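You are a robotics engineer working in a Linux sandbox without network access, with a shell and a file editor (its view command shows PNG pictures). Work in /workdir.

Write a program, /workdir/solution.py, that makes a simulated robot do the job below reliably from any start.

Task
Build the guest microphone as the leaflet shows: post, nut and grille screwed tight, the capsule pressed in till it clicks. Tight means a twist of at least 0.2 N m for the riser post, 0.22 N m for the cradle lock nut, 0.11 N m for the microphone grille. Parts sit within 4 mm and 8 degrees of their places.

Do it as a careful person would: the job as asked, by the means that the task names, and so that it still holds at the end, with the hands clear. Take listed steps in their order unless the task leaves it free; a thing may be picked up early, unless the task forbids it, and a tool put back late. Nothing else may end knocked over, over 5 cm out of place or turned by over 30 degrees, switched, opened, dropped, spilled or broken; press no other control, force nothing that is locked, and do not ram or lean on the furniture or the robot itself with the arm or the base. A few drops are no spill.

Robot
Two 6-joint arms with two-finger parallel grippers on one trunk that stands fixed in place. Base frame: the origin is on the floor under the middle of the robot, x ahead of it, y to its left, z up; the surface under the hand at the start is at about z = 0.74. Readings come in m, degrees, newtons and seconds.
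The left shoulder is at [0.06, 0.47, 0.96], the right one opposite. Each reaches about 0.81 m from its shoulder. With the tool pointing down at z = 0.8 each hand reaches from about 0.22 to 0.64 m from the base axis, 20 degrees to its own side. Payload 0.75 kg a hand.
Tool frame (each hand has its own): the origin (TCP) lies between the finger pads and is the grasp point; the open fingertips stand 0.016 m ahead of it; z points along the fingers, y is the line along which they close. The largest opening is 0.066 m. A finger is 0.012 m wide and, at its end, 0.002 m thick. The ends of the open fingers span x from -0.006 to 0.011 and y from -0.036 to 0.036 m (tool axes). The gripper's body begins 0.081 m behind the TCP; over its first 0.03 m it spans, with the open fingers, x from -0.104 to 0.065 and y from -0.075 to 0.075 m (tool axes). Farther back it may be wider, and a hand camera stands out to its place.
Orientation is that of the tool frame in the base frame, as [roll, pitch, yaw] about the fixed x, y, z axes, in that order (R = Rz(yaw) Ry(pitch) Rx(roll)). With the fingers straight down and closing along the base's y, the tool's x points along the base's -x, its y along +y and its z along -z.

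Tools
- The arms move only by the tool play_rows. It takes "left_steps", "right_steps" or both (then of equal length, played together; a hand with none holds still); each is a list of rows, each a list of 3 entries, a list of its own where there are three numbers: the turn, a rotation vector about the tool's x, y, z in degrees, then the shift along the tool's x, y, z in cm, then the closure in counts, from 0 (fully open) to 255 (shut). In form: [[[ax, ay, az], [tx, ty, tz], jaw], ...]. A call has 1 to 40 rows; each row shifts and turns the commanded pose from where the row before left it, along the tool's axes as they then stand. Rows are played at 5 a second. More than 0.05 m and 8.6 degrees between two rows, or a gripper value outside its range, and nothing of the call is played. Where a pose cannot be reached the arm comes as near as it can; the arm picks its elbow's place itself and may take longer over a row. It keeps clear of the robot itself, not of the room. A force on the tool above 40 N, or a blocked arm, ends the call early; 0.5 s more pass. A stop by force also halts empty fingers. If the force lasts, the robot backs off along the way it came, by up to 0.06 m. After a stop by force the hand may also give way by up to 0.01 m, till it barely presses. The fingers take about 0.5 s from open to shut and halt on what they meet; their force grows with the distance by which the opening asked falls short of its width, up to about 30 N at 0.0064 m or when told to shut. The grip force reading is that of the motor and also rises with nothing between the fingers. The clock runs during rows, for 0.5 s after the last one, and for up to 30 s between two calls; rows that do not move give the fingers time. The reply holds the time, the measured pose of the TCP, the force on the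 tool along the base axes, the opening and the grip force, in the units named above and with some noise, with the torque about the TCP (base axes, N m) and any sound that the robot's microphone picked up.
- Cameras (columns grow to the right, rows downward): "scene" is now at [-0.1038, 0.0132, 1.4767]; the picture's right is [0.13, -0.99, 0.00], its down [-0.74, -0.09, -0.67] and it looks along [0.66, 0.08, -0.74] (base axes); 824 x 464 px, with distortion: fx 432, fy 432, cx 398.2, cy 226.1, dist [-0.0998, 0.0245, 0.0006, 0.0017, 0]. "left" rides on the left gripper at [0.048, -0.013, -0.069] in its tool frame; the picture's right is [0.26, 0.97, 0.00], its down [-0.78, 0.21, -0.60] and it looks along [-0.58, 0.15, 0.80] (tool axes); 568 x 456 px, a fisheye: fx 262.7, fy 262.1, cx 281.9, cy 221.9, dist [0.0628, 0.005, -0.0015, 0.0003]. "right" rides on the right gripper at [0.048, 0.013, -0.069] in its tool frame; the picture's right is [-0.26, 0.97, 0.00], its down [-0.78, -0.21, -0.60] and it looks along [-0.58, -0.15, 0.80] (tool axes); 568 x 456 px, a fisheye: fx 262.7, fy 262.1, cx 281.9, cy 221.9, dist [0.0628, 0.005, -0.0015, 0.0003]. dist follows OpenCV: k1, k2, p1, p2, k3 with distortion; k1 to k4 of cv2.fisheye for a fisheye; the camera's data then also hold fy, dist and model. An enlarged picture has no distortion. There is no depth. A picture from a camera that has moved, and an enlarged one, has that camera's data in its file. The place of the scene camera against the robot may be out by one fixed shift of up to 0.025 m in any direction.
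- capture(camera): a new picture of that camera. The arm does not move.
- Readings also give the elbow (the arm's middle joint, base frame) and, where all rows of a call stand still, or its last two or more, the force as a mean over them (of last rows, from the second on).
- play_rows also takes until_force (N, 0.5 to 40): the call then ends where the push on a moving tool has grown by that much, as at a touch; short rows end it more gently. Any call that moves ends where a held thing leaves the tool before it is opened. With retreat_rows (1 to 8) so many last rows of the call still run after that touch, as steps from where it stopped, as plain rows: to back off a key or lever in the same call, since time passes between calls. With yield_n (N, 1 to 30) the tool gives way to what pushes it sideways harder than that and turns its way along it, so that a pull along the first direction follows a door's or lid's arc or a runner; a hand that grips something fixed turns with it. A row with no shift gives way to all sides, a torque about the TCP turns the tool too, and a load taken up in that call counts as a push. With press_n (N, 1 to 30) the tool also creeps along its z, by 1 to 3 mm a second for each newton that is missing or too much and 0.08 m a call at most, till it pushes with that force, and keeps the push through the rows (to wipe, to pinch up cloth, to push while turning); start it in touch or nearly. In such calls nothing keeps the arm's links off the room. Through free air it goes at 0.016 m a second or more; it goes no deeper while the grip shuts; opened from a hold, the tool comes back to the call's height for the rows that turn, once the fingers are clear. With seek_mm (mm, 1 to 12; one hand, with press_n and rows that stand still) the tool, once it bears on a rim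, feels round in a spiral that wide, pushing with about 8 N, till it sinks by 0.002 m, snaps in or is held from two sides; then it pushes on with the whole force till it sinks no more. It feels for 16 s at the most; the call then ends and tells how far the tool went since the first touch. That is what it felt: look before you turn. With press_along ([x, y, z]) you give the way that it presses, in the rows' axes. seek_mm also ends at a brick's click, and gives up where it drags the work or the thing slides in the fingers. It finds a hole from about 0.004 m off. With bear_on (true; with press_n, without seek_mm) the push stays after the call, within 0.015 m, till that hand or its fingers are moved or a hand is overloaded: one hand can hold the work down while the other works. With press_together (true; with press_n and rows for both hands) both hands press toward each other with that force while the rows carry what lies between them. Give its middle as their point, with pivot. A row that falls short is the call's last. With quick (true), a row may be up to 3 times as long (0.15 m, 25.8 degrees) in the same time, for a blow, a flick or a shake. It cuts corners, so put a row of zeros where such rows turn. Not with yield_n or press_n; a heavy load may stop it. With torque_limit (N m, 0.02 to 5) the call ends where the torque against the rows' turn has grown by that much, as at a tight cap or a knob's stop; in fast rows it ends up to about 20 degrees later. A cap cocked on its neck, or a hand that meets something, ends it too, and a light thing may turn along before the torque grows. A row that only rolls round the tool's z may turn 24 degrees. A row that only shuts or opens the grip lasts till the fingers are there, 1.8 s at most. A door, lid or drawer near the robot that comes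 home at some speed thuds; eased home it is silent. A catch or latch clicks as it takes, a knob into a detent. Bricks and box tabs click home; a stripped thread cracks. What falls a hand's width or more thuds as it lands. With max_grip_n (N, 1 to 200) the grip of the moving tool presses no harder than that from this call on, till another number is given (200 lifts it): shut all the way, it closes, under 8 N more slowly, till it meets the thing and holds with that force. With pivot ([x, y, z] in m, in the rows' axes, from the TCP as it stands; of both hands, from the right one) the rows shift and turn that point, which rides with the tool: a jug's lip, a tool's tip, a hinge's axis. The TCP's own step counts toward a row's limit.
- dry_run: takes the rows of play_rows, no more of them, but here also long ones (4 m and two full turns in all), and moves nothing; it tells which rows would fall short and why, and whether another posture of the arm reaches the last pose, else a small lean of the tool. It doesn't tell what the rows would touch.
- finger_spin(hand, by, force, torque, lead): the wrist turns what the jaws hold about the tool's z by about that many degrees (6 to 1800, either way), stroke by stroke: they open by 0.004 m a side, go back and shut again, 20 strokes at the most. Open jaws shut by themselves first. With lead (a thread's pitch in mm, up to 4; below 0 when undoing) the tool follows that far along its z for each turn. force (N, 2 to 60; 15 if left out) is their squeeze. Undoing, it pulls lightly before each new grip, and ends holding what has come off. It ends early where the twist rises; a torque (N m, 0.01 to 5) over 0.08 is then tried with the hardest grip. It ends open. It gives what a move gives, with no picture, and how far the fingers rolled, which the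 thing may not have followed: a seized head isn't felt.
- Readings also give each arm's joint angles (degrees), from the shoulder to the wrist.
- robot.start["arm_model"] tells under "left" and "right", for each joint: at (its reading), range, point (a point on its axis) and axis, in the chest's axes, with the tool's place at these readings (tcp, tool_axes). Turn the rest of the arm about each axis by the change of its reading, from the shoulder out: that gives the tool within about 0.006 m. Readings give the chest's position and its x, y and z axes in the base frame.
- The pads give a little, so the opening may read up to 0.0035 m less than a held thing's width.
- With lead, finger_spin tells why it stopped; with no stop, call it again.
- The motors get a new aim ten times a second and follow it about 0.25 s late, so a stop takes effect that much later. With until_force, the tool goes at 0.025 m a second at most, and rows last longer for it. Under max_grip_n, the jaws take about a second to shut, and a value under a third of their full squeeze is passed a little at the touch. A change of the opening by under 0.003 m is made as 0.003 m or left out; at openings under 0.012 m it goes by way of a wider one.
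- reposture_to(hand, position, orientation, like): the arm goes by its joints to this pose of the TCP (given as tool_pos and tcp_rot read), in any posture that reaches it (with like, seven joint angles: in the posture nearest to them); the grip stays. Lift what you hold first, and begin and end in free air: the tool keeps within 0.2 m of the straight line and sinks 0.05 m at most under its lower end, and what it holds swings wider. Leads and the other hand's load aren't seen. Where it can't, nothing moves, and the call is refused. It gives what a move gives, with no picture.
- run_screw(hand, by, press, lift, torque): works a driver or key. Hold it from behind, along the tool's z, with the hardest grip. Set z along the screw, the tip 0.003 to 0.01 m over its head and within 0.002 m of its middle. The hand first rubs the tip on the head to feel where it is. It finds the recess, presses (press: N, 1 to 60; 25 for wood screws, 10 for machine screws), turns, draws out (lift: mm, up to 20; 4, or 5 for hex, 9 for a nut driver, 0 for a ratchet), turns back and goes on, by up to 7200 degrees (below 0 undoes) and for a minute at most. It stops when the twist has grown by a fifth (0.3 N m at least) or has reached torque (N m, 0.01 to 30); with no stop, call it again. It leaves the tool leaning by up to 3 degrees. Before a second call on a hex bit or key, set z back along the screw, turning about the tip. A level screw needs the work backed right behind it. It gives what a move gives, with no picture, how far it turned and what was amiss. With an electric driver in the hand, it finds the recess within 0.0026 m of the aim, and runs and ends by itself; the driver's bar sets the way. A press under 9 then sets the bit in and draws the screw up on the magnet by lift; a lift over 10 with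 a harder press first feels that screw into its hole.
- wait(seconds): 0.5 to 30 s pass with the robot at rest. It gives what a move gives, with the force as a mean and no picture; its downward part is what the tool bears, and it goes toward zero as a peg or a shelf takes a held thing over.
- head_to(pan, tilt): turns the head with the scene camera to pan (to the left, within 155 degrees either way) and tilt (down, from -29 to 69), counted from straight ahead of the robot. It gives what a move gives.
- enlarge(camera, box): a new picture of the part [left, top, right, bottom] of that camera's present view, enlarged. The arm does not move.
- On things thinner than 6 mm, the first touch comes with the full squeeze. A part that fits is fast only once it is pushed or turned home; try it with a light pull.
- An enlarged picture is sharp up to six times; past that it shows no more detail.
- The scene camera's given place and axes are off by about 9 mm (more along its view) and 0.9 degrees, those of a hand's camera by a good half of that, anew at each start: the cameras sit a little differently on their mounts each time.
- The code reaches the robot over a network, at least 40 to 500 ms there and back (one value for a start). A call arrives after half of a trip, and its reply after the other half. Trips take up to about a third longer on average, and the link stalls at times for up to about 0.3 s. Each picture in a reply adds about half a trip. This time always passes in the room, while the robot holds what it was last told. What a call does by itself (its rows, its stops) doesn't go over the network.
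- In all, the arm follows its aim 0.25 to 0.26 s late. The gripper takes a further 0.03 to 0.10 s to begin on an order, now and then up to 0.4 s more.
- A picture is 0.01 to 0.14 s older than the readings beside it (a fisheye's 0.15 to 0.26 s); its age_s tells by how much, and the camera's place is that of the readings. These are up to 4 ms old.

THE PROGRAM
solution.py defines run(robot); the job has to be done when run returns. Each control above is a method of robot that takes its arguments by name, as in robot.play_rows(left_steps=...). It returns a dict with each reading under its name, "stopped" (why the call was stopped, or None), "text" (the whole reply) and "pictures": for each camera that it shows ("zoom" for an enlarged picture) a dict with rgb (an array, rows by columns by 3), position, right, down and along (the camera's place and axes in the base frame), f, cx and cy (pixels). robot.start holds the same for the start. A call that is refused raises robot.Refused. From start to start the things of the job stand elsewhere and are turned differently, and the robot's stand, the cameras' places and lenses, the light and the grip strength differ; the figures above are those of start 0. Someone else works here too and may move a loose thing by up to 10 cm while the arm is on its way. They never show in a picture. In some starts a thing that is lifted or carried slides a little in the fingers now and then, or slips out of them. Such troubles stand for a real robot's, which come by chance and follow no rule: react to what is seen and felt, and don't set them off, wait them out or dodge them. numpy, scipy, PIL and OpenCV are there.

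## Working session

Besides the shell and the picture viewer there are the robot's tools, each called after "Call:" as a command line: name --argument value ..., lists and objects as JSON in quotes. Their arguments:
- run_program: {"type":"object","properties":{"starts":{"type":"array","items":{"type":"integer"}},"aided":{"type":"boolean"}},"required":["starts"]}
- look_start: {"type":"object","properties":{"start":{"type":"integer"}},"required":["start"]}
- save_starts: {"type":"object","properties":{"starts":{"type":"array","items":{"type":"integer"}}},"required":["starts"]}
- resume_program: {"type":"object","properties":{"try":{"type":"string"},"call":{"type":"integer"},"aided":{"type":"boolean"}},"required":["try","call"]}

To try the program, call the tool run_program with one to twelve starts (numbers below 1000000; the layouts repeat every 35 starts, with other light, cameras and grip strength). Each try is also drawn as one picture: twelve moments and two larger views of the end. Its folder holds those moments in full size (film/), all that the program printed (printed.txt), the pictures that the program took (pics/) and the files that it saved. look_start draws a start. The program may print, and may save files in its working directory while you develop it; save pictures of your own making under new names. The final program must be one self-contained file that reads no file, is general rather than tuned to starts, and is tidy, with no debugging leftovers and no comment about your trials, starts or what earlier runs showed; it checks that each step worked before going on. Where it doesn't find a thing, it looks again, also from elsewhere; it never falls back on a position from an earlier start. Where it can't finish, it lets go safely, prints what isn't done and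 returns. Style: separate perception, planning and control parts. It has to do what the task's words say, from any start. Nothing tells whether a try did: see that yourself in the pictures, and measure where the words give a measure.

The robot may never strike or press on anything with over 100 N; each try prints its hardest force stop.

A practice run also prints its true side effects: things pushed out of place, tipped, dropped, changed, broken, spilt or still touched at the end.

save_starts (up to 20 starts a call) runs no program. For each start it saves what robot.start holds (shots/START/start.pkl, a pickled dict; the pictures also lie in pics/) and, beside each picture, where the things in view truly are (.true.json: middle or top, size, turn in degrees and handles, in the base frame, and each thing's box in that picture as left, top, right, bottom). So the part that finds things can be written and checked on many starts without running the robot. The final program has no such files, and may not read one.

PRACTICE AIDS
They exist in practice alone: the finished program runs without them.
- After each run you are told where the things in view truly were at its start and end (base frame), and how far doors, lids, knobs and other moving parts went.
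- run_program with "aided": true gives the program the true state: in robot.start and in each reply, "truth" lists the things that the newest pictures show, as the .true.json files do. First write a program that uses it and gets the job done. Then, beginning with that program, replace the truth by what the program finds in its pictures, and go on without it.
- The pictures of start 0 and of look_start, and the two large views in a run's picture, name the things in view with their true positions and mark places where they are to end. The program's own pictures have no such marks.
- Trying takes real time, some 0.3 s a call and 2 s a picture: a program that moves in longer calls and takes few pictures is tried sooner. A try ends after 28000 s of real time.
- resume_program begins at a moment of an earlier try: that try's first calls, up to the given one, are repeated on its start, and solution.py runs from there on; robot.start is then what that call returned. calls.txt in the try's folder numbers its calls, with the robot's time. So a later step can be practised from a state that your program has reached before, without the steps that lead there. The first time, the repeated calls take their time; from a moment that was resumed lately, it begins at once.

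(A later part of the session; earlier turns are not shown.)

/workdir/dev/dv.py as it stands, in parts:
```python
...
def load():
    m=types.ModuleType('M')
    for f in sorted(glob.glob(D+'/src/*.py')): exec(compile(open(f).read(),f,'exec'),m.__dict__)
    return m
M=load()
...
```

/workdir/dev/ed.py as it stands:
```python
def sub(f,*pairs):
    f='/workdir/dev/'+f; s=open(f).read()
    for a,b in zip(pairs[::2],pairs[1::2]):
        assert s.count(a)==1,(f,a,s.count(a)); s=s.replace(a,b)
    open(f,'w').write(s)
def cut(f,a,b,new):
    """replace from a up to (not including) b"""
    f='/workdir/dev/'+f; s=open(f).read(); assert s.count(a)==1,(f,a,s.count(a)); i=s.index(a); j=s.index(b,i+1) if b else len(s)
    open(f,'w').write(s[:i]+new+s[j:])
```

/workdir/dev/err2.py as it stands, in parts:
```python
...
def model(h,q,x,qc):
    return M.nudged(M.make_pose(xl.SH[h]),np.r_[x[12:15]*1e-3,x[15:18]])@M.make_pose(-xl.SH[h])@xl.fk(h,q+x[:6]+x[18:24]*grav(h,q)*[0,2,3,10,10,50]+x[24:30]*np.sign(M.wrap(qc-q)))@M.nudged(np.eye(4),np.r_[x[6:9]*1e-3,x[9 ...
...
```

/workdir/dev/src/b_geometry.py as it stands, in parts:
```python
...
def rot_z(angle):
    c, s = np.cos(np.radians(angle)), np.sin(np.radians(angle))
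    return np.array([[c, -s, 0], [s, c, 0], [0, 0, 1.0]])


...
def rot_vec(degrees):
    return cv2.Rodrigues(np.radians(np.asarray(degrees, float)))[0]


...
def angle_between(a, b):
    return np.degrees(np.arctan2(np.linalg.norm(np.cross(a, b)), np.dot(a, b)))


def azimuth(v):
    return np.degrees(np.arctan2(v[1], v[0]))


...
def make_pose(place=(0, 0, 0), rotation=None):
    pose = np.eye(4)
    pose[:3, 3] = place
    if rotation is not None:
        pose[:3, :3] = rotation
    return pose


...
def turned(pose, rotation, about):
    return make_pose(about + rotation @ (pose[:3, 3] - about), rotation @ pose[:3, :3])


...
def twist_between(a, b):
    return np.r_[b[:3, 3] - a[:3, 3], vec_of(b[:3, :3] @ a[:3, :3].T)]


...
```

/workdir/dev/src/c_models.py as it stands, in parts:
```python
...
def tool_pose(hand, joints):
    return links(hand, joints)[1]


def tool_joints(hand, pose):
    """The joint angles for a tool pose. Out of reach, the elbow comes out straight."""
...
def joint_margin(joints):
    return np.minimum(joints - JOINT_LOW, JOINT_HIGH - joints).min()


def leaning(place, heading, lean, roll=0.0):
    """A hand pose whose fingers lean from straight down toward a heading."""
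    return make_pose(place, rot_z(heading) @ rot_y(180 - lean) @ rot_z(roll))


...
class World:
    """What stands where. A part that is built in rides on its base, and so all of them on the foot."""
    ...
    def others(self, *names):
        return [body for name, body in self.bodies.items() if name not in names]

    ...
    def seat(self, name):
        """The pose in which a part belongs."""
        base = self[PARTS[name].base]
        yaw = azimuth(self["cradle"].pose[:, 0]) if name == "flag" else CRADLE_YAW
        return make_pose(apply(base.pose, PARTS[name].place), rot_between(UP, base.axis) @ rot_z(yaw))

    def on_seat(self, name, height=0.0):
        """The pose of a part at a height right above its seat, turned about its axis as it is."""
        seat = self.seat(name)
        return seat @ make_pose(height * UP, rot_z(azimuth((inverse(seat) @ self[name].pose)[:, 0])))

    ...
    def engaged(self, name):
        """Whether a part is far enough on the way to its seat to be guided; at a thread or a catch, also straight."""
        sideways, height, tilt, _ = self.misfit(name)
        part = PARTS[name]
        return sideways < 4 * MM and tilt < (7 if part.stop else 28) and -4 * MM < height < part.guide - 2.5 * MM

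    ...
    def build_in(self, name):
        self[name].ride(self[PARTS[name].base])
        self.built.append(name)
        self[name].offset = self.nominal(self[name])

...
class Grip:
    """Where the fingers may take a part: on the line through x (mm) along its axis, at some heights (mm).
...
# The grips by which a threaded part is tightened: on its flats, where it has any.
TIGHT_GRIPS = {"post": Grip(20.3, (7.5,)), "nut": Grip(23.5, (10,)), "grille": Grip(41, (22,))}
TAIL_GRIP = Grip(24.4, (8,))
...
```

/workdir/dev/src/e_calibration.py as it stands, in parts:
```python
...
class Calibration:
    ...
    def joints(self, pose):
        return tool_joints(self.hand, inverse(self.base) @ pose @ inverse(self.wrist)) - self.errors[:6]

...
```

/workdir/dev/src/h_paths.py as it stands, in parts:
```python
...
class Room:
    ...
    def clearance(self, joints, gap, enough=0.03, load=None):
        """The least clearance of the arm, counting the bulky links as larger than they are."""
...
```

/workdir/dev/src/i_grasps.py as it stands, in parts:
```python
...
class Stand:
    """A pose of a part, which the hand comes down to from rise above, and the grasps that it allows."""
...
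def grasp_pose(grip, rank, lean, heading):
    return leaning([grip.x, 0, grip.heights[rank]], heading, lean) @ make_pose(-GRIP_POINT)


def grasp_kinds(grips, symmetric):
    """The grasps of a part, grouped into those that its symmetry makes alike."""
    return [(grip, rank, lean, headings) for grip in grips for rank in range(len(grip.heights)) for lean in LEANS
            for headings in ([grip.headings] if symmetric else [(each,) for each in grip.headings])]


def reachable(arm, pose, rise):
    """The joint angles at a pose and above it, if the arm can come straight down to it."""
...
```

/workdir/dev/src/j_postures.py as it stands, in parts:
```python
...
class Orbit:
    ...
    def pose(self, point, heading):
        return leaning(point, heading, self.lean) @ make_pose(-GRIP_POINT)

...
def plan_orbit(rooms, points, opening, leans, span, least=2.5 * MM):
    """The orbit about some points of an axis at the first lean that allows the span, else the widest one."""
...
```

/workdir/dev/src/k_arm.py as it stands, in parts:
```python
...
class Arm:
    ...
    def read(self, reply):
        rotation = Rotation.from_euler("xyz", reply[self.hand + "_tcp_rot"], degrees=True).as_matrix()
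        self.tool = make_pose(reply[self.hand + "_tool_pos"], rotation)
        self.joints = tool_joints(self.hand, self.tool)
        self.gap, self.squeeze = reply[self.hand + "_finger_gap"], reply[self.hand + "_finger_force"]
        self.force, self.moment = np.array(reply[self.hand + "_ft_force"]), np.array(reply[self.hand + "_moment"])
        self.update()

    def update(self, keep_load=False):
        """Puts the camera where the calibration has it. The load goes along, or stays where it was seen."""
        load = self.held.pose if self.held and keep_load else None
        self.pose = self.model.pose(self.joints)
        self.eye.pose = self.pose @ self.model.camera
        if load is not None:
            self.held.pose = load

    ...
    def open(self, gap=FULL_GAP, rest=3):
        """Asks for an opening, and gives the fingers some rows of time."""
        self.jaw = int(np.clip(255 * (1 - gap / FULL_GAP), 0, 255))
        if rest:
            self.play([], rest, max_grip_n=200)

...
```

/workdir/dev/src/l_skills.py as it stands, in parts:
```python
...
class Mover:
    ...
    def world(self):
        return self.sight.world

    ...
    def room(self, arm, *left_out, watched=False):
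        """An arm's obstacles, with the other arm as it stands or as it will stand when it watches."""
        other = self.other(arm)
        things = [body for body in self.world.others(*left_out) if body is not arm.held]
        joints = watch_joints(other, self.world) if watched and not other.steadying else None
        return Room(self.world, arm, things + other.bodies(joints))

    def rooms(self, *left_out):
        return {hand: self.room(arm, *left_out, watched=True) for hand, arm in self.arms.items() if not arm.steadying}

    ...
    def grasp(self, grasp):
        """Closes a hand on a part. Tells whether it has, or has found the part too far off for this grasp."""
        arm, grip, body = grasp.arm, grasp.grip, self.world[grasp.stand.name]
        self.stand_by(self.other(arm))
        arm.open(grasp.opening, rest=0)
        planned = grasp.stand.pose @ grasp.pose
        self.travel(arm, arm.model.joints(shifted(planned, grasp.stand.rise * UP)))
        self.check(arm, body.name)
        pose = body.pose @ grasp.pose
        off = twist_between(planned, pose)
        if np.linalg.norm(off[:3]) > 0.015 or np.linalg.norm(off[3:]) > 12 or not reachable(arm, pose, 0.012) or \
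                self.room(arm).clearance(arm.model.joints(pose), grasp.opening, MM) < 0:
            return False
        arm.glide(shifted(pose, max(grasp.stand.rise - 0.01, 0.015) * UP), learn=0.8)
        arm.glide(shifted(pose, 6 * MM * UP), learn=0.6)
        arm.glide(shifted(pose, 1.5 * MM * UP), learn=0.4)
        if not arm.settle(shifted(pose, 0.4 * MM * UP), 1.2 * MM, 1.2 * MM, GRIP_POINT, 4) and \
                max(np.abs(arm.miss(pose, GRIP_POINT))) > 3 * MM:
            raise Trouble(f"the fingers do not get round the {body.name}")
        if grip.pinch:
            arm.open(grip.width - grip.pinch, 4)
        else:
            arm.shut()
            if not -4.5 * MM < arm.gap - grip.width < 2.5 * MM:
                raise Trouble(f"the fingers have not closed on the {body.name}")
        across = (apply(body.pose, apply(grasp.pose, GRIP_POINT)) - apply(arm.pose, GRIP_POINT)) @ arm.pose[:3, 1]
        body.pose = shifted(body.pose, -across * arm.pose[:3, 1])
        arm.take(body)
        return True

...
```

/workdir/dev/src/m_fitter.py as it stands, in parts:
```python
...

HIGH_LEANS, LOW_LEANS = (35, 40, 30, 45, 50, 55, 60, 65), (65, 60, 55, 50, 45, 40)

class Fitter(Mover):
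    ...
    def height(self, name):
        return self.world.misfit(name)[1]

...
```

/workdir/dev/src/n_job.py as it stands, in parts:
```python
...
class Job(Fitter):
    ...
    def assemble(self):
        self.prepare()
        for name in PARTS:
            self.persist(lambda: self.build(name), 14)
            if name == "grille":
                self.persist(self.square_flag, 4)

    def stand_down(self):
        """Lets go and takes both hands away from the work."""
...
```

```bash
cd /workdir/dev; export OPENBLAS_NUM_THREADS=1; python - <<'E'
from ed import *
sub('src/l_skills.py','''        off = twist_between(planned, pose)
        if np.linalg.norm(off[:3]) > 0.015 or np.linalg.norm(off[3:]) > 12 or not reachable(arm, pose, 0.012) or \\
                self.room(arm).clearance(arm.model.joints(pose), grasp.opening, MM) < 0:
            return False
''','''        off = twist_between(planned, pose)
        if np.linalg.norm(off[:3]) > 0.015 or np.linalg.norm(off[3:]) > 12 or self.world.engaged(body.name):
            return False
        if not reachable(arm, pose, 0.012) or self.room(arm).clearance(arm.model.joints(pose), grasp.opening, MM) < 0:
            return False
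''')
E
cat f0.py | head -40; python - <<'E'
import pickle,json,glob
G=pickle.load(open('/workdir/dev/f0.pkl','rb')); print({k:[x[0] for x in v] for k,v in G.items()})
print(open(glob.glob('/workdir/shots/3/pics/*scene.true.json')[0]).read()[:900])
E
```

```text
import pickle,glob,sys,time
from dv import *
globals().update({k:v for k,v in M.__dict__.items() if not k.startswith('__')})
np.set_printoptions(precision=2,suppress=True,linewidth=200)
def setup(s):
    d=pickle.load(open(f'/workdir/runs/031_start{s}/data.pkl','rb'))
    read=camera_pose(d['scene']); head=Body('h',None,read); ov=View(d['scene'],head); mid=np.array([.46,.03,.75]); W=World(mid)
    q=search([ov],W.others(),[],head,spread([45,45,12],.7),12)
    shift=(np.array(d['truth']['board']['centre'])-mid)*[1,1,0]; W=World(mid+shift); head.pose=shifted(head.pose,shift)
    tiles=[View(t,head) for t in d['tiles']]; fit(tiles+[ov],W.others(),[],{head:spread(10,1)},.003)
    return d,W,head,ov,tiles,q
STARTS=[0,3,4,5,6,7,10,13,14,16,19,36]
if __name__=='__main__':
    out={}
    for s in STARTS:
        d,W,head,ov,tiles,q=setup(s); T=d['truth']
        B=W['board'].place; g=twist_grid((0,.14,.02),(1,.38,.02))[:,:3]+B
        base=np.median(np.log(ov.sample(ov.tone,ov.project(g)[None])[0]),axis=0); print(s,round(q,2),np.exp(base)-25,[ (np.exp(np.median(np.log(t.sample(t.tone,t.project(g)[t.shows(t.project(g))][None])[0]),axis=0))-25).round() for t in tiles])
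        for n,t in T.items():
            if n in ('board','foot'): continue
            v=View(d['zoom'][n],head); b=Body(n,SHAPES[n],np.eye(4)); c=np.array(t['centre']); res=[]
            for yaw in range(0,360,20) if t['tilt']>0 else [t['yaw']]:
                Rr=rot_z(yaw)@rot_y(t['tilt']); b.pose=make_pose(c-Rr@b.shape.middle,Rr)
                fit([v],[b],[],{b:spread([2,2,.2],[10,10,10] if t['tilt'] else [.1,.1,2])},.004); res.append((quality([v],[b],[]),b.pose))
            q,b.pose=max(res,key=lambda r:r[0])
            px=v.project(apply(b.pose,b.shape.cloud)); col=np.log(v.sample(v.tone,px[None])[0])-base
            out.setdefault(n,[]).append((s,q,b.pose,col))
    pickle.dump(out,open('f0.pkl','wb'))
    for n,l in out.items():
        c=np.vstack([x[3] for x in l]); f=np.c_[c[:,0]-c[:,1],c[:,2]-c[:,1],c[:,1]]
        print(n,np.array([x[1] for x in l])); print('    ',*np.percentile(f,[15,50,85],axis=0).T)
{'washer': [0, 3, 4, 5, 6, 7, 10, 13, 14, 16, 19, 36], 'cradle': [0, 3, 4, 5, 6, 7, 10, 13, 14, 16, 19, 36], 'bush': [0, 3, 4, 5, 6, 7, 10, 13, 14, 16, 19, 36], 'barrel': [0, 3, 4, 5, 6, 7, 10, 13, 14, 16, 19, 36], 'flag': [0, 3, 4, 5, 6, 7, 10, 13, 14, 16, 19, 36], 'ring': [0, 3, 4, 5, 6, 7, 10, 13, 14, 16, 19, 36], 'windscreen': [0, 3, 4, 5, 6, 7, 10, 13, 14, 16, 19, 36], 'post': [0, 3, 4, 5, 6, 7, 10, 13, 14, 16, 19, 36], 'nut': [0, 3, 4, 5, 6, 7, 10, 13, 14, 16, 19, 36], 'capsule': [0, 3, 4, 5, 6, 7, 10, 13, 14, 16, 19, 36], 'grille': [0, 3, 4, 5, 6, 7, 10, 13, 14, 16, 19, 36]}
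{"time_s": 0.0, "things": [{"name": "red damping washer", "centre": [0.592, 0.325, 0.754], "size": [0.034, 0.034, 0.009], "yaw": 85.0, "tilt": 0, "foot_top_z": [0.75, 0.759], "box": [340, 194, 352, 204]}, {"name": "grey shock cradle", "centre": [0.409, 0.447, 0.759], "size": [0.149, 0.045, 0.018], "yaw": 16.0, "tilt": 0, "foot_top_z": [0.75, 0.768], "box": [270, 216, 293, 264]}, {"name": "red cradle bush", "centre": [0.546, 0.418, 0.762], "size": [0.043, 0.043, 0.025], "yaw": -26.0, "tilt": 0, "foot_top_z": [0.75, 0.775], "box": [302, 196, 317, 210]}, {"name": "microphone barrel", "centre": [0.389, 0.118, 0.809], "size": [0.037, 0.037, 0.118], "yaw": 109.0, "tilt": 0, "foot_top_z": [0.75, 0.868], "box": [393, 233, 408, 272]}, {"name": "teal station flag", "centre": [0.632, 0.13, 0.765], "size": [0.05, 0.05, 0.032], "yaw": -151.0, "tilt": 16, "foot_top_z": [0.74, 0.789], "box": [403, 187,
```

```bash
cd /workdir/dev; export OPENBLAS_NUM_THREADS=1; cat > mock.py <<'E'
"""kinematic mock: exercises the code paths and the planners"""
import sys,pickle,time,traceback,numpy as np
import dv
from dv import M
globals().update({k:v for k,v in M.__dict__.items() if not k.startswith('__')})
np.set_printoptions(precision=2,suppress=True,linewidth=200)
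F0=pickle.load(open('f0.pkl','rb'))
class Fake:
    class Refused(Exception): pass
    def __init__(s):
        s.pose={h:tool_pose(h,tool_joints(h,leaning([0.30,0.42*SIDES[h],1.07],0,0))) for h in SIDES}; s.gap={h:.066 for h in SIDES}; s.t=0; s.n=0; s.width=0; s.start=s.reply(); s.text=''
    def reply(s):
        r=dict(text=getattr(s,'text',''),stopped=None)
        for h,p in s.pose.items(): r.update({h+'_tool_pos':p[:3,3],h+'_tcp_rot':Rotation.from_matrix(p[:3,:3]).as_euler('xyz',degrees=True),h+'_finger_gap':s.gap[h],h+'_finger_force':0,h+'_ft_force':[0,0,0],h+'_moment':[0,0,0]})
        return r
    def play_rows(s,**k):
        s.n+=1
        for h in SIDES:
            for v,t,j in k.get(h+'_steps',()):
                assert np.linalg.norm(v)<8.6 and np.linalg.norm(t)<5
                s.pose[h]=s.pose[h]@make_pose(np.array(t)/100,rot_vec(v)); s.gap[h]=max(.066*(1-j/255),s.width if k.get('max_grip_n',200)<200 else min(s.gap[h],s.width)); s.t+=.2
        s.t+=.8; return s.reply()
M.Arm.PLAY=np.zeros(6)
def brief(x): return f'{x.arm.hand[0]}{x.lean}/{angle_between((x.stand.pose@x.pose)[:3,2],-UP):.0f}c{x.cost:.1f}'
def go(start):
    R=Fake(); J=Job(R); log=[]
    T=pickle.load(open(f'/workdir/runs/031_start{start}/data.pkl','rb'))['truth']
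    W=J.sight.world=World(np.r_[T['board']['centre'][:2],.75]); W.put('foot',make_pose(np.r_[T['foot']['centre'][:2],.75]))
    for n in PARTS: W.put(n,[x[2] for x in F0[n] if x[0]==start][0])
    J.prepare=lambda:None; J.sight.locate=lambda a:None; J.sight.examine=lambda *a,**k:.8; J.review=lambda:None
    def wrapm(name,pre=None,post=None):
        f=getattr(J,name)
        def g(*a,**k):
            if pre: pre(*a)
            r=f(*a,**k)
            if post: post(r,*a)
            return r
        setattr(J,name,g)
    def w(x): R.width=x
    wrapm('grasp',lambda g:(w(g.grip.width*(not g.grip.pinch)),log.append(g.stand.name+':'+brief(g))),lambda r,g: r or log.append('NOGRASP'))
    wrapm('insert',lambda g,goal:log.append('>'+brief(g))); wrapm('set_down',lambda g:log.append(f'>side{g.stand.pose[2,2]:.0f}'+brief(g)))
    wrapm('hold_barrel',lambda:w(.0244))
    def meas(a,n): W[n].pose=W.on_seat(n,max(J.height(n)-.0012,0))
    wrapm('measure',None,lambda r,a,n:meas(a,n))
    wrapm('take_orbit',None,lambda o,*a:log.append(f'orb{o.arm.hand[0]}{o.lean}/{o.span:.0f}'))
    for n in('tug','wring'):
        f=getattr(J,n); setattr(J,n,lambda *a,f=f:f(*a) or True)
    def bi(n,f=W.build_in):
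        f(n)
        if n=='cradle': W[n].pose=turned(W[n].pose,rot_z(-12),W[n].place)
        if n=='grille': W['flag'].pose=turned(W['flag'].pose,rot_z(20),W['flag'].place)
        log.append('\n ')
    W.build_in=bi
    ph=J.press_home
    def press_home(n):
        if PARTS[n].slides: W[n].pose=W.on_seat(n,.008)
        ph(n)
    J.press_home=press_home
    t=time.process_time()
    try: J.assemble(); J.stand_down()
    except Exception: log.append(traceback.format_exc()[-700:])
    print('==',start,f'sim {R.t:.0f} calls {R.n} cpu {time.process_time()-t:.0f}\n ',' '.join(log).replace('\n  ','| '),flush=True)
for s in sys.argv[1:]: go(int(s))
E
(python mock.py 0 3 4 5 6 7 > o1 2>&1 & python mock.py 10 13 14 16 19 36 > o2 2>&1; wait); cat o1 o2
```

```text
Trying again: no hand has room to turn the part.
Trying again: no hand has room to turn the part.
Trying again: no hand has room to turn the part.
Trying again: no hand has room to turn the part.
Trying again: no hand has room to turn the part.
Trying again: no hand has room to turn the part.
Trying again: no hand has room to turn the part.
Trying again: no hand has room to turn the part.
Trying again: no hand has room to turn the part.
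Trying again: no hand has room to turn the part.
Trying again: no hand has room to turn the part.
Trying again: no hand has room to turn the part.
Trying again: no hand has room to turn the part.
== 0 sim 257 calls 96 cpu 5
  washer:l-35/35c1.3 >l-35/35c1.5 | post:l-65/21c1.0 >l-65/65c0.5 orbl35/100 d|   self.screw_home(name)|   ~~~~~~~~~~~~~~~^^^^^^| File "/workdir/dev/src/n_job.py", line 53, in screw_home|   self.tighten(name)|   ~~~~~~~~~~~~^^^^^^| File "/workdir/dev/src/m_fitter.py", line 68, in tighten|   orbit = self.take_orbit(name, grip, LOW_LEANS if name == "post" else HIGH_LEANS, 50 if name == "post" else 70)| File "/workdir/dev/mock.py", line 35, in g|   r=f(*a,**k)| File "/workdir/dev/src/m_fitter.py", line 30, in take_orbit|   orbit = plan_orbit(self.rooms(name).values(), points, opening, leans, span)| File "/workdir/dev/src/j_postures.py", line 82, in plan_orbit|   raise Trouble("no hand has room to turn the part")
M.Trouble: no hand has room to turn the part

Trying again: no hand has room to turn the part.
Trying again: no hand has room to turn the part.
Trying again: no hand has room to turn the part.
Trying again: no hand has room to turn the part.
Trying again: no hand has room to turn the part.
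Trying again: no hand has room to turn the part.
Trying again: no hand has room to turn the part.
Trying again: no hand has room to turn the part.
Trying again: no hand has room to turn the part.
Trying again: no hand has room to turn the part.
Trying again: no hand has room to turn the part.
Trying again: no hand has room to turn the part.
Trying again: no hand has room to turn the part.
== 3 sim 245 calls 97 cpu 5
  washer:l-15/15c1.3 >l-15/15c1.4 | post:l75/15c0.9 >l75/75c0.6 orbl35/85 d|   self.screw_home(name)|   ~~~~~~~~~~~~~~~^^^^^^| File "/workdir/dev/src/n_job.py", line 53, in screw_home|   self.tighten(name)|   ~~~~~~~~~~~~^^^^^^| File "/workdir/dev/src/m_fitter.py", line 68, in tighten|   orbit = self.take_orbit(name, grip, LOW_LEANS if name == "post" else HIGH_LEANS, 50 if name == "post" else 70)| File "/workdir/dev/mock.py", line 35, in g|   r=f(*a,**k)| File "/workdir/dev/src/m_fitter.py", line 30, in take_orbit|   orbit = plan_orbit(self.rooms(name).values(), points, opening, leans, span)| File "/workdir/dev/src/j_postures.py", line 82, in plan_orbit|   raise Trouble("no hand has room to turn the part")
M.Trouble: no hand has room to turn the part

Trying again: no hand has room to turn the part.
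Trying again: no hand has room to turn the part.
Trying again: no hand has room to turn the part.
Trying again: no hand has room to turn the part.
Trying again: no hand has room to turn the part.
Trying again: no hand has room to turn the part.
Trying again: no hand has room to turn the part.
Trying again: no hand has room to turn the part.
Trying again: no hand has room to turn the part.
Trying again: no hand has room to turn the part.
Trying again: no hand has room to turn the part.
Trying again: no hand has room to turn the part.
Trying again: no hand has room to turn the part.
== 4 sim 268 calls 96 cpu 6
  washer:l-15/15c1.2 >l-15/15c1.4 | post:l65/22c1.0 >l65/65c0.5 orbl35/100 d|   self.screw_home(name)|   ~~~~~~~~~~~~~~~^^^^^^| File "/workdir/dev/src/n_job.py", line 53, in screw_home|   self.tighten(name)|   ~~~~~~~~~~~~^^^^^^| File "/workdir/dev/src/m_fitter.py", line 68, in tighten|   orbit = self.take_orbit(name, grip, LOW_LEANS if name == "post" else HIGH_LEANS, 50 if name == "post" else 70)| File "/workdir/dev/mock.py", line 35, in g|   r=f(*a,**k)| File "/workdir/dev/src/m_fitter.py", line 30, in take_orbit|   orbit = plan_orbit(self.rooms(name).values(), points, opening, leans, span)| File "/workdir/dev/src/j_postures.py", line 82, in plan_orbit|   raise Trouble("no hand has room to turn the part")
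M.Trouble: no hand has room to turn the part

Trying again: no hand has room to turn the part.
Trying again: no hand has room to turn the part.
Trying again: no hand has room to turn the part.
Trying again: no hand has room to turn the part.
Trying again: no hand has room to turn the part.
Trying again: no hand has room to turn the part.
Trying again: no hand has room to turn the part.
Trying again: no hand has room to turn the part.
Trying again: no hand has room to turn the part.
Trying again: no hand has room to turn the part.
Trying again: no hand has room to turn the part.
Trying again: no hand has room to turn the part.
Trying again: no hand has room to turn the part.
== 5 sim 253 calls 97 cpu 5
  washer:l-35/35c1.3 >l-35/35c1.5 | post:l75/17c1.0 >l75/75c0.6 orbl35/100 d|   self.screw_home(name)|   ~~~~~~~~~~~~~~~^^^^^^| File "/workdir/dev/src/n_job.py", line 53, in screw_home|   self.tighten(name)|   ~~~~~~~~~~~~^^^^^^| File "/workdir/dev/src/m_fitter.py", line 68, in tighten|   orbit = self.take_orbit(name, grip, LOW_LEANS if name == "post" else HIGH_LEANS, 50 if name == "post" else 70)| File "/workdir/dev/mock.py", line 35, in g|   r=f(*a,**k)| File "/workdir/dev/src/m_fitter.py", line 30, in take_orbit|   orbit = plan_orbit(self.rooms(name).values(), points, opening, leans, span)| File "/workdir/dev/src/j_postures.py", line 82, in plan_orbit|   raise Trouble("no hand has room to turn the part")
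M.Trouble: no hand has room to turn the part

Trying again: no hand has room to turn the part.
Trying again: no hand has room to turn the part.
Trying again: no hand has room to turn the part.
Trying again: no hand has room to turn the part.
Trying again: no hand has room to turn the part.
Trying again: no hand has room to turn the part.
Trying again: no hand has room to turn the part.
Trying again: no hand has room to turn the part.
Trying again: no hand has room to turn the part.
Trying again: no hand has room to turn the part.
Trying again: no hand has room to turn the part.
Trying again: no hand has room to turn the part.
Trying again: no hand has room to turn the part.
== 6 sim 261 calls 98 cpu 5
  washer:l-35/35c1.4 >l-35/35c1.5 | post:l45/45c1.1 >l45/45c0.6 orbl35/100 d|   self.screw_home(name)|   ~~~~~~~~~~~~~~~^^^^^^| File "/workdir/dev/src/n_job.py", line 53, in screw_home|   self.tighten(name)|   ~~~~~~~~~~~~^^^^^^| File "/workdir/dev/src/m_fitter.py", line 68, in tighten|   orbit = self.take_orbit(name, grip, LOW_LEANS if name == "post" else HIGH_LEANS, 50 if name == "post" else 70)| File "/workdir/dev/mock.py", line 35, in g|   r=f(*a,**k)| File "/workdir/dev/src/m_fitter.py", line 30, in take_orbit|   orbit = plan_orbit(self.rooms(name).values(), points, opening, leans, span)| File "/workdir/dev/src/j_postures.py", line 82, in plan_orbit|   raise Trouble("no hand has room to turn the part")
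M.Trouble: no hand has room to turn the part

Trying again: no hand has room to turn the part.
Trying again: no hand has room to turn the part.
Trying again: no hand has room to turn the part.
Trying again: no hand has room to turn the part.
Trying again: no hand has room to turn the part.
Trying again: no hand has room to turn the part.
Trying again: no hand has room to turn the part.
Trying again: no hand has room to turn the part.
Trying again: no hand has room to turn the part.
Trying again: no hand has room to turn the part.
Trying again: no hand has room to turn the part.
Trying again: no hand has room to turn the part.
Trying again: no hand has room to turn the part.
== 7 sim 258 calls 96 cpu 6
  washer:l-35/35c1.3 >l-35/35c1.4 | post:l-65/25c1.5 >l-65/65c0.6 orbl35/100 d|   self.screw_home(name)|   ~~~~~~~~~~~~~~~^^^^^^| File "/workdir/dev/src/n_job.py", line 53, in screw_home|   self.tighten(name)|   ~~~~~~~~~~~~^^^^^^| File "/workdir/dev/src/m_fitter.py", line 68, in tighten|   orbit = self.take_orbit(name, grip, LOW_LEANS if name == "post" else HIGH_LEANS, 50 if name == "post" else 70)| File "/workdir/dev/mock.py", line 35, in g|   r=f(*a,**k)| File "/workdir/dev/src/m_fitter.py", line 30, in take_orbit|   orbit = plan_orbit(self.rooms(name).values(), points, opening, leans, span)| File "/workdir/dev/src/j_postures.py", line 82, in plan_orbit|   raise Trouble("no hand has room to turn the part")
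M.Trouble: no hand has room to turn the part

Trying again: no hand has room to turn the part.
Trying again: no hand has room to turn the part.
Trying again: no hand has room to turn the part.
Trying again: no hand has room to turn the part.
Trying again: no hand has room to turn the part.
Trying again: no hand has room to turn the part.
Trying again: no hand has room to turn the part.
Trying again: no hand has room to turn the part.
Trying again: no hand has room to turn the part.
Trying again: no hand has room to turn the part.
Trying again: no hand has room to turn the part.
Trying again: no hand has room to turn the part.
== 10 sim 296 calls 114 cpu 7
  washer:l-35/35c1.3 >l-35/35c1.5 | post:l-115/25c1.0 >side0l-115/26c1.3 post:l75/16c1.2 >l75/75c0.6 orbl35/100 d|   self.screw_home(name)|   ~~~~~~~~~~~~~~~^^^^^^| File "/workdir/dev/src/n_job.py", line 53, in screw_home|   self.tighten(name)|   ~~~~~~~~~~~~^^^^^^| File "/workdir/dev/src/m_fitter.py", line 68, in tighten|   orbit = self.take_orbit(name, grip, LOW_LEANS if name == "post" else HIGH_LEANS, 50 if name == "post" else 70)| File "/workdir/dev/mock.py", line 35, in g|   r=f(*a,**k)| File "/workdir/dev/src/m_fitter.py", line 30, in take_orbit|   orbit = plan_orbit(self.rooms(name).values(), points, opening, leans, span)| File "/workdir/dev/src/j_postures.py", line 82, in plan_orbit|   raise Trouble("no hand has room to turn the part")
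M.Trouble: no hand has room to turn the part

Trying again: no hand has room to turn the part.
Trying again: no hand has room to turn the part.
Trying again: no hand has room to turn the part.
Trying again: no hand has room to turn the part.
Trying again: no hand has room to turn the part.
Trying again: no hand has room to turn the part.
Trying again: no hand has room to turn the part.
Trying again: no hand has room to turn the part.
Trying again: no hand has room to turn the part.
Trying again: no hand has room to turn the part.
Trying again: no hand has room to turn the part.
Trying again: no hand has room to turn the part.
Trying again: no hand has room to turn the part.
== 13 sim 263 calls 98 cpu 5
  washer:l-35/35c1.3 >l-35/35c1.5 | post:l75/16c0.9 >l75/75c0.6 orbl35/100 d|   self.screw_home(name)|   ~~~~~~~~~~~~~~~^^^^^^| File "/workdir/dev/src/n_job.py", line 53, in screw_home|   self.tighten(name)|   ~~~~~~~~~~~~^^^^^^| File "/workdir/dev/src/m_fitter.py", line 68, in tighten|   orbit = self.take_orbit(name, grip, LOW_LEANS if name == "post" else HIGH_LEANS, 50 if name == "post" else 70)| File "/workdir/dev/mock.py", line 35, in g|   r=f(*a,**k)| File "/workdir/dev/src/m_fitter.py", line 30, in take_orbit|   orbit = plan_orbit(self.rooms(name).values(), points, opening, leans, span)| File "/workdir/dev/src/j_postures.py", line 82, in plan_orbit|   raise Trouble("no hand has room to turn the part")
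M.Trouble: no hand has room to turn the part

Trying again: no hand has room to turn the part.
Trying again: no hand has room to turn the part.
Trying again: no hand has room to turn the part.
Trying again: no hand has room to turn the part.
Trying again: no hand has room to turn the part.
Trying again: no hand has room to turn the part.
Trying again: no hand has room to turn the part.
Trying again: no hand has room to turn the part.
Trying again: no hand has room to turn the part.
Trying again: no hand has room to turn the part.
Trying again: no hand has room to turn the part.
Trying again: no hand has room to turn the part.
Trying again: no hand has room to turn the part.
== 14 sim 250 calls 96 cpu 5
  washer:l-35/35c1.3 >l-35/35c1.6 | post:l75/19c2.1 >l75/75c0.7 orbl35/100 d|   self.screw_home(name)|   ~~~~~~~~~~~~~~~^^^^^^| File "/workdir/dev/src/n_job.py", line 53, in screw_home|   self.tighten(name)|   ~~~~~~~~~~~~^^^^^^| File "/workdir/dev/src/m_fitter.py", line 68, in tighten|   orbit = self.take_orbit(name, grip, LOW_LEANS if name == "post" else HIGH_LEANS, 50 if name == "post" else 70)| File "/workdir/dev/mock.py", line 35, in g|   r=f(*a,**k)| File "/workdir/dev/src/m_fitter.py", line 30, in take_orbit|   orbit = plan_orbit(self.rooms(name).values(), points, opening, leans, span)| File "/workdir/dev/src/j_postures.py", line 82, in plan_orbit|   raise Trouble("no hand has room to turn the part")
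M.Trouble: no hand has room to turn the part

Trying again: no hand has room to turn the part.
Trying again: no hand has room to turn the part.
Trying again: no hand has room to turn the part.
Trying again: no hand has room to turn the part.
Trying again: no hand has room to turn the part.
Trying again: no hand has room to turn the part.
Trying again: no hand has room to turn the part.
Trying again: no hand has room to turn the part.
Trying again: no hand has room to turn the part.
Trying again: no hand has room to turn the part.
Trying again: no hand has room to turn the part.
Trying again: no hand has room to turn the part.
Trying again: no hand has room to turn the part.
== 16 sim 252 calls 97 cpu 5
  washer:l-35/35c1.3 >l-35/35c1.5 | post:l45/45c1.2 >l45/45c0.6 orbl35/100 d|   self.screw_home(name)|   ~~~~~~~~~~~~~~~^^^^^^| File "/workdir/dev/src/n_job.py", line 53, in screw_home|   self.tighten(name)|   ~~~~~~~~~~~~^^^^^^| File "/workdir/dev/src/m_fitter.py", line 68, in tighten|   orbit = self.take_orbit(name, grip, LOW_LEANS if name == "post" else HIGH_LEANS, 50 if name == "post" else 70)| File "/workdir/dev/mock.py", line 35, in g|   r=f(*a,**k)| File "/workdir/dev/src/m_fitter.py", line 30, in take_orbit|   orbit = plan_orbit(self.rooms(name).values(), points, opening, leans, span)| File "/workdir/dev/src/j_postures.py", line 82, in plan_orbit|   raise Trouble("no hand has room to turn the part")
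M.Trouble: no hand has room to turn the part

Trying again: no hand has room to turn the part.
Trying again: no hand has room to turn the part.
Trying again: no hand has room to turn the part.
Trying again: no hand has room to turn the part.
Trying again: no hand has room to turn the part.
Trying again: no hand has room to turn the part.
Trying again: no hand has room to turn the part.
Trying again: no hand has room to turn the part.
Trying again: no hand has room to turn the part.
Trying again: no hand has room to turn the part.
Trying again: no hand has room to turn the part.
Trying again: no hand has room to turn the part.
Trying again: no hand has room to turn the part.
== 19 sim 243 calls 96 cpu 5
  washer:l-35/35c1.4 >l-35/35c1.5 | post:l65/25c0.9 >l65/65c0.6 orbl35/100 d|   self.screw_home(name)|   ~~~~~~~~~~~~~~~^^^^^^| File "/workdir/dev/src/n_job.py", line 53, in screw_home|   self.tighten(name)|   ~~~~~~~~~~~~^^^^^^| File "/workdir/dev/src/m_fitter.py", line 68, in tighten|   orbit = self.take_orbit(name, grip, LOW_LEANS if name == "post" else HIGH_LEANS, 50 if name == "post" else 70)| File "/workdir/dev/mock.py", line 35, in g|   r=f(*a,**k)| File "/workdir/dev/src/m_fitter.py", line 30, in take_orbit|   orbit = plan_orbit(self.rooms(name).values(), points, opening, leans, span)| File "/workdir/dev/src/j_postures.py", line 82, in plan_orbit|   raise Trouble("no hand has room to turn the part")
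M.Trouble: no hand has room to turn the part

Trying again: no hand has room to turn the part.
Trying again: no hand has room to turn the part.
Trying again: no hand has room to turn the part.
Trying again: no hand has room to turn the part.
Trying again: no hand has room to turn the part.
Trying again: no hand has room to turn the part.
Trying again: no hand has room to turn the part.
Trying again: no hand has room to turn the part.
Trying again: no hand has room to turn the part.
Trying again: no hand has room to turn the part.
Trying again: no hand has room to turn the part.
Trying again: no hand has room to turn the part.
== 36 sim 273 calls 111 cpu 6
  washer:l-35/35c1.3 >l-35/35c1.5 | post:l-105/14c1.8 >side0l-105/16c1.8 post:l75/16c1.1 >l75/75c0.6 orbl35/100 d|   self.screw_home(name)|   ~~~~~~~~~~~~~~~^^^^^^| File "/workdir/dev/src/n_job.py", line 53, in screw_home|   self.tighten(name)|   ~~~~~~~~~~~~^^^^^^| File "/workdir/dev/src/m_fitter.py", line 68, in tighten|   orbit = self.take_orbit(name, grip, LOW_LEANS if name == "post" else HIGH_LEANS, 50 if name == "post" else 70)| File "/workdir/dev/mock.py", line 35, in g|   r=f(*a,**k)| File "/workdir/dev/src/m_fitter.py", line 30, in take_orbit|   orbit = plan_orbit(self.rooms(name).values(), points, opening, leans, span)| File "/workdir/dev/src/j_postures.py", line 82, in plan_orbit|   raise Trouble("no hand has room to turn the part")
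M.Trouble: no hand has room to turn the part
```

```bash
cd /workdir/dev; export OPENBLAS_NUM_THREADS=1; python - <<'E'
from ed import *
sub('src/m_fitter.py','plan_orbit(self.rooms(name).values(), points','plan_orbit(self.rooms(name, "washer").values(), points','(65, 60, 55, 50, 45, 40)','(55, 50, 45, 60, 40)')
sub('src/c_models.py','Grip(20.3, (7.5,))','Grip(20.3, (8,))')
sub('mock.py',"traceback.format_exc()[-700:]","traceback.format_exc()[-250:]")
E
(python mock.py 0 3 4 5 6 7 2>&1 | uniq > o1 & python mock.py 10 13 14 16 19 36 2>&1 | uniq > o2; wait); cat o1 o2 | cut -c1-700 | head -50
```

```text
== 0 sim 1328 calls 579 cpu 16
  washer:l-35/35c1.3 >l-35/35c1.5 | post:l-65/21c1.0 >l-65/65c0.5 orbl35/100 orbl55/50 | cradle:l-35/35c1.1 >l-35/35c1.0 | nut:l-25/25c1.1 >l-25/25c0.9 orbl35/100 orbl35/70 | bush:l-55/55c0.9 >l-55/55c1.2 | barrel:r-65/65c0.9 >r-65/65c0.5 | flag:r35/35c1.4 >r35/35c0.6 | ring:r-45/45c1.2 >r-45/45c1.5 | capsule:r-75/15c0.9 >r-75/75c0.8 | grille:r-45/45c1.0 >r-45/45c0.5 orbl45/100 orbl35/70 | windscreen:l-55/55c1.2 >l-55/55c0.5 
 
Trying again: no grasp of the capsule is free.
== 3 sim 965 calls 417 cpu 21
  washer:l-15/15c1.3 >l-15/15c1.4 | post:l75/15c0.9 >l75/75c0.6 orbl35/85 orbl45/45 | cradle:l-45/45c1.2 >l-45/45c1.1 | nut:l-15/15c1.1 >l-15/15c0.9 orbl35/100 orbl35/70 | bush:l55/55c0.9 >l55/55c1.1 | barrel:l-65/65c0.9 >l-65/65c0.5 | flag:l65/58c3.0 >l65/65c0.6 | ring:r-55/33c1.1 >r-55/55c1.5 | elf.move(name, lambda: self.world.seat(name))|   ~~~~~~~~~^^^^^^^^^^^^^^^^^^^^^^^^^^^^^^^^^^^^^| File "/workdir/dev/src/l_skills.py", line 118, in move|   raise Trouble(f"no grasp of the {name} is free")
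M.Trouble: no grasp of the capsule is free

== 4 sim 1363 calls 594 cpu 19
  washer:l-15/15c1.2 >l-15/15c1.4 | post:l65/22c1.0 >l65/65c0.5 orbl35/100 orbl55/50 | cradle:l-45/45c1.2 >l-45/45c1.0 | nut:l-15/15c1.0 >l-15/15c0.9 orbl35/100 orbl35/70 | bush:l55/55c1.0 >l55/55c1.1 | barrel:r-75/75c0.9 >r-75/75c0.4 | flag:r-25/25c1.0 >r-25/25c0.6 | ring:r-65/43c1.0 >r-65/65c1.4 | capsule:r75/16c1.0 >r75/75c0.8 | grille:r-115/23c1.0 >side-0r-115/25c0.6 grille:r75/17c1.1 >r75/75c0.5 orbl35/100 orbl35/70 | windscreen:l-45/45c1.2 >l-45/45c0.5 
 
== 5 sim 1311 calls 587 cpu 16
  washer:l-35/35c1.3 >l-35/35c1.5 | post:l75/17c1.0 >l75/75c0.6 orbl35/100 orbl40/50 | cradle:l-35/35c1.1 >l-35/35c1.1 | nut:l55/55c1.1 >l55/55c1.0 orbl35/100 orbl35/70 | bush:l45/45c0.9 >l45/45c1.2 | barrel:l65/65c1.1 >l65/65c0.6 | flag:r-35/35c0.9 >r-35/35c0.5 | ring:r-15/12c1.1 >r-15/15c1.4 | capsule:r75/16c1.0 >r75/75c0.8 | grille:r-55/55c0.9 >r-55/55c0.5 orbl50/80 orbl45/70 | windscreen:l55/55c1.3 >l55/55c0.6 
 
== 6 sim 1332 calls 589 cpu 18
  washer:l-35/35c1.4 >l-35/35c1.5 | post:l45/45c1.1 >l45/45c0.6 orbl35/100 orbl40/50 | cradle:l-35/35c1.2 >l-35/35c1.1 | nut:l-45/45c1.1 >l-45/45c1.0 orbl35/100 orbl35/70 | bush:l55/55c0.9 >l55/55c1.2 | barrel:r-65/65c0.9 >r-65/65c0.4 | flag:r-25/8c1.3 >r-25/25c0.5 | ring:r-15/15c1.2 >r-15/15c1.4 | capsule:r-75/14c1.0 >r-75/75c0.8 | grille:r55/55c1.0 >r55/55c0.5 orbl50/80 orbl45/70 | windscreen:l55/55c1.2 >l55/55c0.6 
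 
== 7 sim 1381 calls 602 cpu 22
  washer:l-35/35c1.3 >l-35/35c1.4 | post:l-65/25c1.5 >l-65/65c0.6 orbl35/100 orbr55/50 | cradle:l-35/35c1.4 >l-35/35c1.0 | nut:l45/25c1.4 >l45/45c1.0 orbl35/100 orbl35/70 | bush:l45/45c0.9 >l45/45c1.2 | barrel:r-75/75c0.9 >r-75/75c0.4 | flag:r-45/45c1.0 >r-45/45c0.5 | ring:r-15/15c1.1 >r-15/15c1.3 | capsule:r115/25c1.9 >side0r115/26c1.3 capsule:r75/16c1.1 >r75/75c0.8 | grille:r-55/55c1.0 >r-55/55c0.5 orbl50/100 orbl35/70 | windscreen:l55/55c1.2 >l55/55c0.6 
 
== 10 sim 1373 calls 603 cpu 18
  washer:l-35/35c1.3 >l-35/35c1.5 | post:l-115/25c1.0 >side0l-115/26c1.3 post:l75/16c1.2 >l75/75c0.6 orbl35/100 orbl40/50 | cradle:l-25/25c1.1 >l-25/25c1.2 | nut:l-45/45c1.2 >l-45/45c0.9 orbl35/100 orbl35/70 | bush:l-45/45c0.9 >l-45/45c1.2 | barrel:r-65/65c0.9 >r-65/65c0.4 | flag:r45/45c1.0 >r45/45c0.5 | ring:r-15/15c1.1 >r-15/15c1.4 | capsule:r-75/15c0.9 >r-75/75c0.8 | grille:r45/45c1.1 >r45/45c0.5 orbl50/80 orbl45/70 | windscreen:l55/55c1.2 >l55/55c0.6 
 
== 13 sim 1338 calls 589 cpu 17
  washer:l-35/35c1.3 >l-35/35c1.5 | post:l75/16c0.9 >l75/75c0.6 orbl35/100 orbl40/50 | cradle:l-35/35c1.2 >l-35/35c1.1 | nut:l-45/45c1.1 >l-45/45c1.0 orbl35/100 orbl35/70 | bush:l45/45c0.9 >l45/45c1.2 | barrel:r-35/35c0.9 >r-35/35c0.4 | flag:r-45/45c1.0 >r-45/45c0.5 | ring:r65/42c2.1 >r65/65c1.4 | capsule:r-75/15c1.0 >r-75/75c0.8 | grille:r-55/55c1.0 >r-55/55c0.5 orbl50/80 orbl45/70 | windscreen:l45/45c1.3 >l45/45c0.6 
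 
Trying again: no grasp of the capsule is free.
== 14 sim 947 calls 419 cpu 14
  washer:l-35/35c1.3 >l-35/35c1.6 | post:l75/19c2.1 >l75/75c0.7 orbl35/100 orbr45/50 | cradle:l-45/45c1.1 >l-45/45c1.1 | nut:l-35/35c1.3 >l-35/35c0.9 orbl35/100 orbl35/70 | bush:l45/45c1.0 >l45/45c1.2 | barrel:r65/65c0.9 >r65/65c0.5 | flag:r45/45c1.0 >r45/45c0.7 | ring:r-65/45c1.2 >r-65/65c1.5 | elf.move(name, lambda: self.world.seat(name))|   ~~~~~~~~~^^^^^^^^^^^^^^^^^^^^^^^^^^^^^^^^^^^^^| File "/workdir/dev/src/l_skills.py", line 118, in move|   raise Trouble(f"no grasp of the {name} is free")
M.Trouble: no grasp of the capsule is free

== 16 sim 1335 calls 601 cpu 18
  washer:l-35/35c1.3 >l-35/35c1.5 | post:l45/45c1.2 >l45/45c0.6 orbl35/100 orbl40/50 | cradle:l-45/45c1.2 >l-45/45c1.1 | nut:l-45/45c1.0 >l-45/45c1.0 orbl35/100 orbl35/70 | bush:l125/53c1.8 >side0l125/56c0.6 bush:l55/15c1.1 >l55/55c1.2 | barrel:r-65/65c0.9 >r-65/65c0.4 | flag:r25/25c1.1 >r25/25c0.6 | ring:r-15/15c1.1 >r-15/15c1.4 | capsule:r75/15c0.9 >r75/75c0.8 | grille:r-35/35c1.0 >r-35/35c0.5 orbl50/80 orbl45/70 | windscreen:l55/55c1.3 >l55/55c0.6 
 
Trying again: no grasp of the capsule is free.
== 19 sim 961 calls 422 cpu 21
  washer:l-35/35c1.4 >l-35/35c1.5 | post:l65/25c0.9 >l65/65c0.6 orbl35/100 orbl40/50 | cradle:l-45/45c1.2 >l-45/45c1.1 | nut:l-45/45c1.1 >l-45/45c1.0 orbl35/100 orbl35/70 | bush:l55/55c1.0 >l55/55c1.2 | barrel:r-35/35c0.9 >r-35/35c0.4 | flag:r-25/25c1.0 >r-25/25c0.5 | ring:r-15/15c1.2 >r-15/15c1.4 | elf.move(name, lambda: self.world.seat(name))|   ~~~~~~~~~^^^^^^^^^^^^^^^^^^^^^^^^^^^^^^^^^^^^^| File "/workdir/dev/src/l_skills.py", line 118, in move|   raise Trouble(f"no grasp of the {name} is free")
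M.Trouble: no grasp of the capsule is free

== 36 sim 1323 calls 600 cpu 18
  washer:l-35/35c1.3 >l-35/35c1.5 | post:l-105/14c1.8 >side0l-105/16c1.8 post:l75/16c1.1 >l75/75c0.6 orbl35/100 orbl40/50 | cradle:l-45/45c1.2 >l-45/45c1.1 | nut:l-45/45c1.1 >l-45/45c1.0 orbl35/100 orbl35/70 | bush:l55/55c1.0 >l55/55c1.2 | barrel:r65/65c0.9 >r65/65c0.4 | flag:r35/35c0.9 >r35/35c0.5 | ring:r-15/15c1.1 >r-15/15c1.4 | capsule:r75/15c0.9 >r75/75c0.8 | grille:r-55/55c0.9 >r-55/55c0.5 orbl50/80 orbl45/70 | windscreen:l65/54c1.6 >l65/65c0.6 
 
```

```bash
cd /workdir/dev; export OPENBLAS_NUM_THREADS=1; cat > t_cap.py <<'E'
import sys; sys.argv=sys.argv[:1]
from mock import *
import glob,json
for s in range(20):
    T={t['name'].split()[-1]:t for t in json.load(open(glob.glob(f'/workdir/shots/{s}/pics/*scene.true.json')[0]))['things']}
    f=np.array(T['foot']['centre'])
    print(s,f[:2],' '.join(f"{n}{((np.array(t['centre'])-f)[:2]*1e3).round().astype(int)}t{t['tilt']}" for n,t in T.items() if n not in('foot','board') and np.hypot(*(np.array(t['centre'])-f)[:2])<.14))
for start in (3,14,19):
    R=Fake(); J=Job(R)
    T=pickle.load(open(f'/workdir/runs/031_start{start}/data.pkl','rb'))['truth']
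    W=J.sight.world=World(np.r_[T['board']['centre'][:2],.75]); W.put('foot',make_pose(np.r_[T['foot']['centre'][:2],.75]))
    for n in PARTS: W.put(n,[x[2] for x in F0[n] if x[0]==start][0])
    c=W['capsule']; print(start,'capsule',((c.middle-W['foot'].place)*1e3).round(),c.axis,[(b.name,((b.middle-c.middle)*1e3).round()) for b in W.others('capsule','board') if np.linalg.norm(b.middle-c.middle)<.09])
    for stage in (0,9):
        for n in list(PARTS)[:max(stage-1,0)]: W.put(n,W.seat(n)); W.build_in(n)
        st=Stand(J.rooms(),'capsule',c.pose)
        g=[x for h in SIDES for k in grasp_kinds(GRIPS['capsule'],True) for x in [st.grasp(h,k)] if x]
        print('  ',stage,[brief(x) for x in g if x.grip.heights[0]>0][:30])
E
python t_cap.py
```

```text
0 [0.51 0.04] 
1 [ 0.51 -0.01] barrel[   0 -121]t0 capsule[-109  -40]t90
2 [0.46 0.04] grille[  34 -128]t0
3 [0.51 0.09] barrel[-116   33]t0 flag[127  45]t16
4 [0.46 0.04] 
5 [ 0.51 -0.01] 
6 [ 0.51 -0.01] ring[-111   11]t0
7 [ 0.46 -0.01] 
8 [ 0.51 -0.01] barrel[  10 -132]t0
9 [0.51 0.04] flag[-10 120]t0
10 [ 0.51 -0.01] 
11 [0.46 0.04] 
12 [0.56 0.04] 
13 [ 0.51 -0.01] washer[-31 136]t0
14 [0.56 0.04] 
15 [0.56 0.09] ring[-112   67]t0 grille[ -33 -133]t0
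16 [ 0.51 -0.01] 
17 [ 0.51 -0.01] 
18 [0.51 0.04] capsule[ -45 -124]t90
19 [ 0.51 -0.01] 
3 capsule [ 159. -173.    2.] [-0.58 -0.81  0.01] []
   0 []
   9 []
14 capsule [  62. -477.    2.] [1.   0.04 0.  ] []
   0 []
   9 []
19 capsule [ 143. -148.    4.] [ 0.01 -0.   -1.  ] []
   0 ['r155/25c2.7']
   9 ['r155/25c2.7']
```

```bash
cd /workdir/dev; export OPENBLAS_NUM_THREADS=1; cat > t_cap.py <<'E'
import sys; sys.argv=sys.argv[:1]
from mock import *
for start in (3,14):
    R=Fake(); J=Job(R)
    T=pickle.load(open(f'/workdir/runs/031_start{start}/data.pkl','rb'))['truth']
    W=J.sight.world=World(np.r_[T['board']['centre'][:2],.75]); W.put('foot',make_pose(np.r_[T['foot']['centre'][:2],.75]))
    for n in PARTS: W.put(n,[x[2] for x in F0[n] if x[0]==start][0])
    c=W['capsule']; room=J.rooms()['right']; out=[]
    for lean in range(-155,156,5):
      for hd in range(0,360,6):
        p=c.pose@grasp_pose(GRIPS['capsule'][0],0,lean,hd)
        if p[2,2]<-.15 and abs(p[2,1])<.4:
            j=room.arm.model.joints(p)
            if j[2]>11.5: out.append((min(room.clearance(j,.029,.01)*1e3,joint_margin(j)+2),lean,angle_between(p[:3,2],-UP),azimuth(p[:3,2]),p[2,0],p[2,1],room.clearance(j,.029,.01)*1e3,*j))
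    print(start,c.middle); print(np.array(sorted(out,reverse=True)[:8]).round(1))
import cv2
l=[cv2.imread(f'/workdir/shots/{s}/pics/000_scene.png') if 0 else cv2.imread(__import__('glob').glob(f'/workdir/shots/{s}/pics/*scene.png')[0])[90:300,400:760] for s in (14,3,0,1,2,4,5,6,7,8,9,10,11,12,13,15)]
cv2.imwrite('v/b.png',np.vstack([np.hstack(l[i:i+4]) for i in range(0,16,4)]))
E
python t_cap.py
```

```text
3 [ 0.66 -0.09  0.75]
[[  3.2  50.   40.   47.3   0.6   0.1   3.2  28.5  66.7  45.1  22.7  32.  136.5]
 [  3.1 -50.   41.1  40.4  -0.6  -0.2   3.1  30.2  65.4  47.8  15.4  26.7 -39.9]
 [  3.1  45.   44.6  54.4   0.7  -0.    3.1  26.4  66.8  47.2  39.2  31.2 124.3]
 [  3.1 -45.   44.9  48.4  -0.7  -0.1   3.1  27.9  65.3  50.1  35.3  25.5 -55.7]
 [  3.  -40.   49.6  54.4  -0.8   0.    3.   26.   65.9  51.5  54.2  26.7 -70.3]
 [  2.8 -45.   44.6  54.4  -0.7   0.    3.1  26.5  67.2  45.8  39.   31.6 -55.1]
 [  2.7 -50.   40.   47.3  -0.6  -0.1   3.2  28.7  67.3  43.4  22.6  32.6 -43. ]
 [  2.6  55.   36.4  37.7   0.6   0.2   3.3  30.8  67.4  42.    7.   34.9 148.2]]
14 [ 0.62 -0.44  0.75]
[[   0.5   85.    18.6 -103.4    0.1   -0.3    0.5    9.2   66.    38.6  -17.4   82.8   11. ]
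 [   0.5  -90.    18.   -87.6    0.     0.3    0.5    9.5   58.9   52.8  -18.8   71.8 -166.2]
 [  -0.1   90.    18.   -87.6   -0.    -0.3   -0.1    9.4   60.    50.6  -18.8   72.3   13.4]
 [  -0.4  -95.    18.7  -71.8    0.1    0.3   -0.4    9.7   54.7   61.7  -20.8   62.7 -163.8]
 [  -0.6   95.     7.8   51.9   -0.1    0.1   -0.6    0.6   53.6   61.9    7.1   59.5   -4.7]
 [  -0.7   95.    18.7  -71.8   -0.1   -0.3   -0.7    9.6   55.6   59.8  -20.9   63.    15.9]
 [  -1.4 -100.    20.5  -58.     0.2    0.3   -1.4    9.8   51.3   69.2  -23.6   54.2 -160.8]
 [  -1.4  100.    20.5  -58.    -0.2   -0.3   -1.4    9.8   52.    67.6  -23.6   54.4   18.8]]
```

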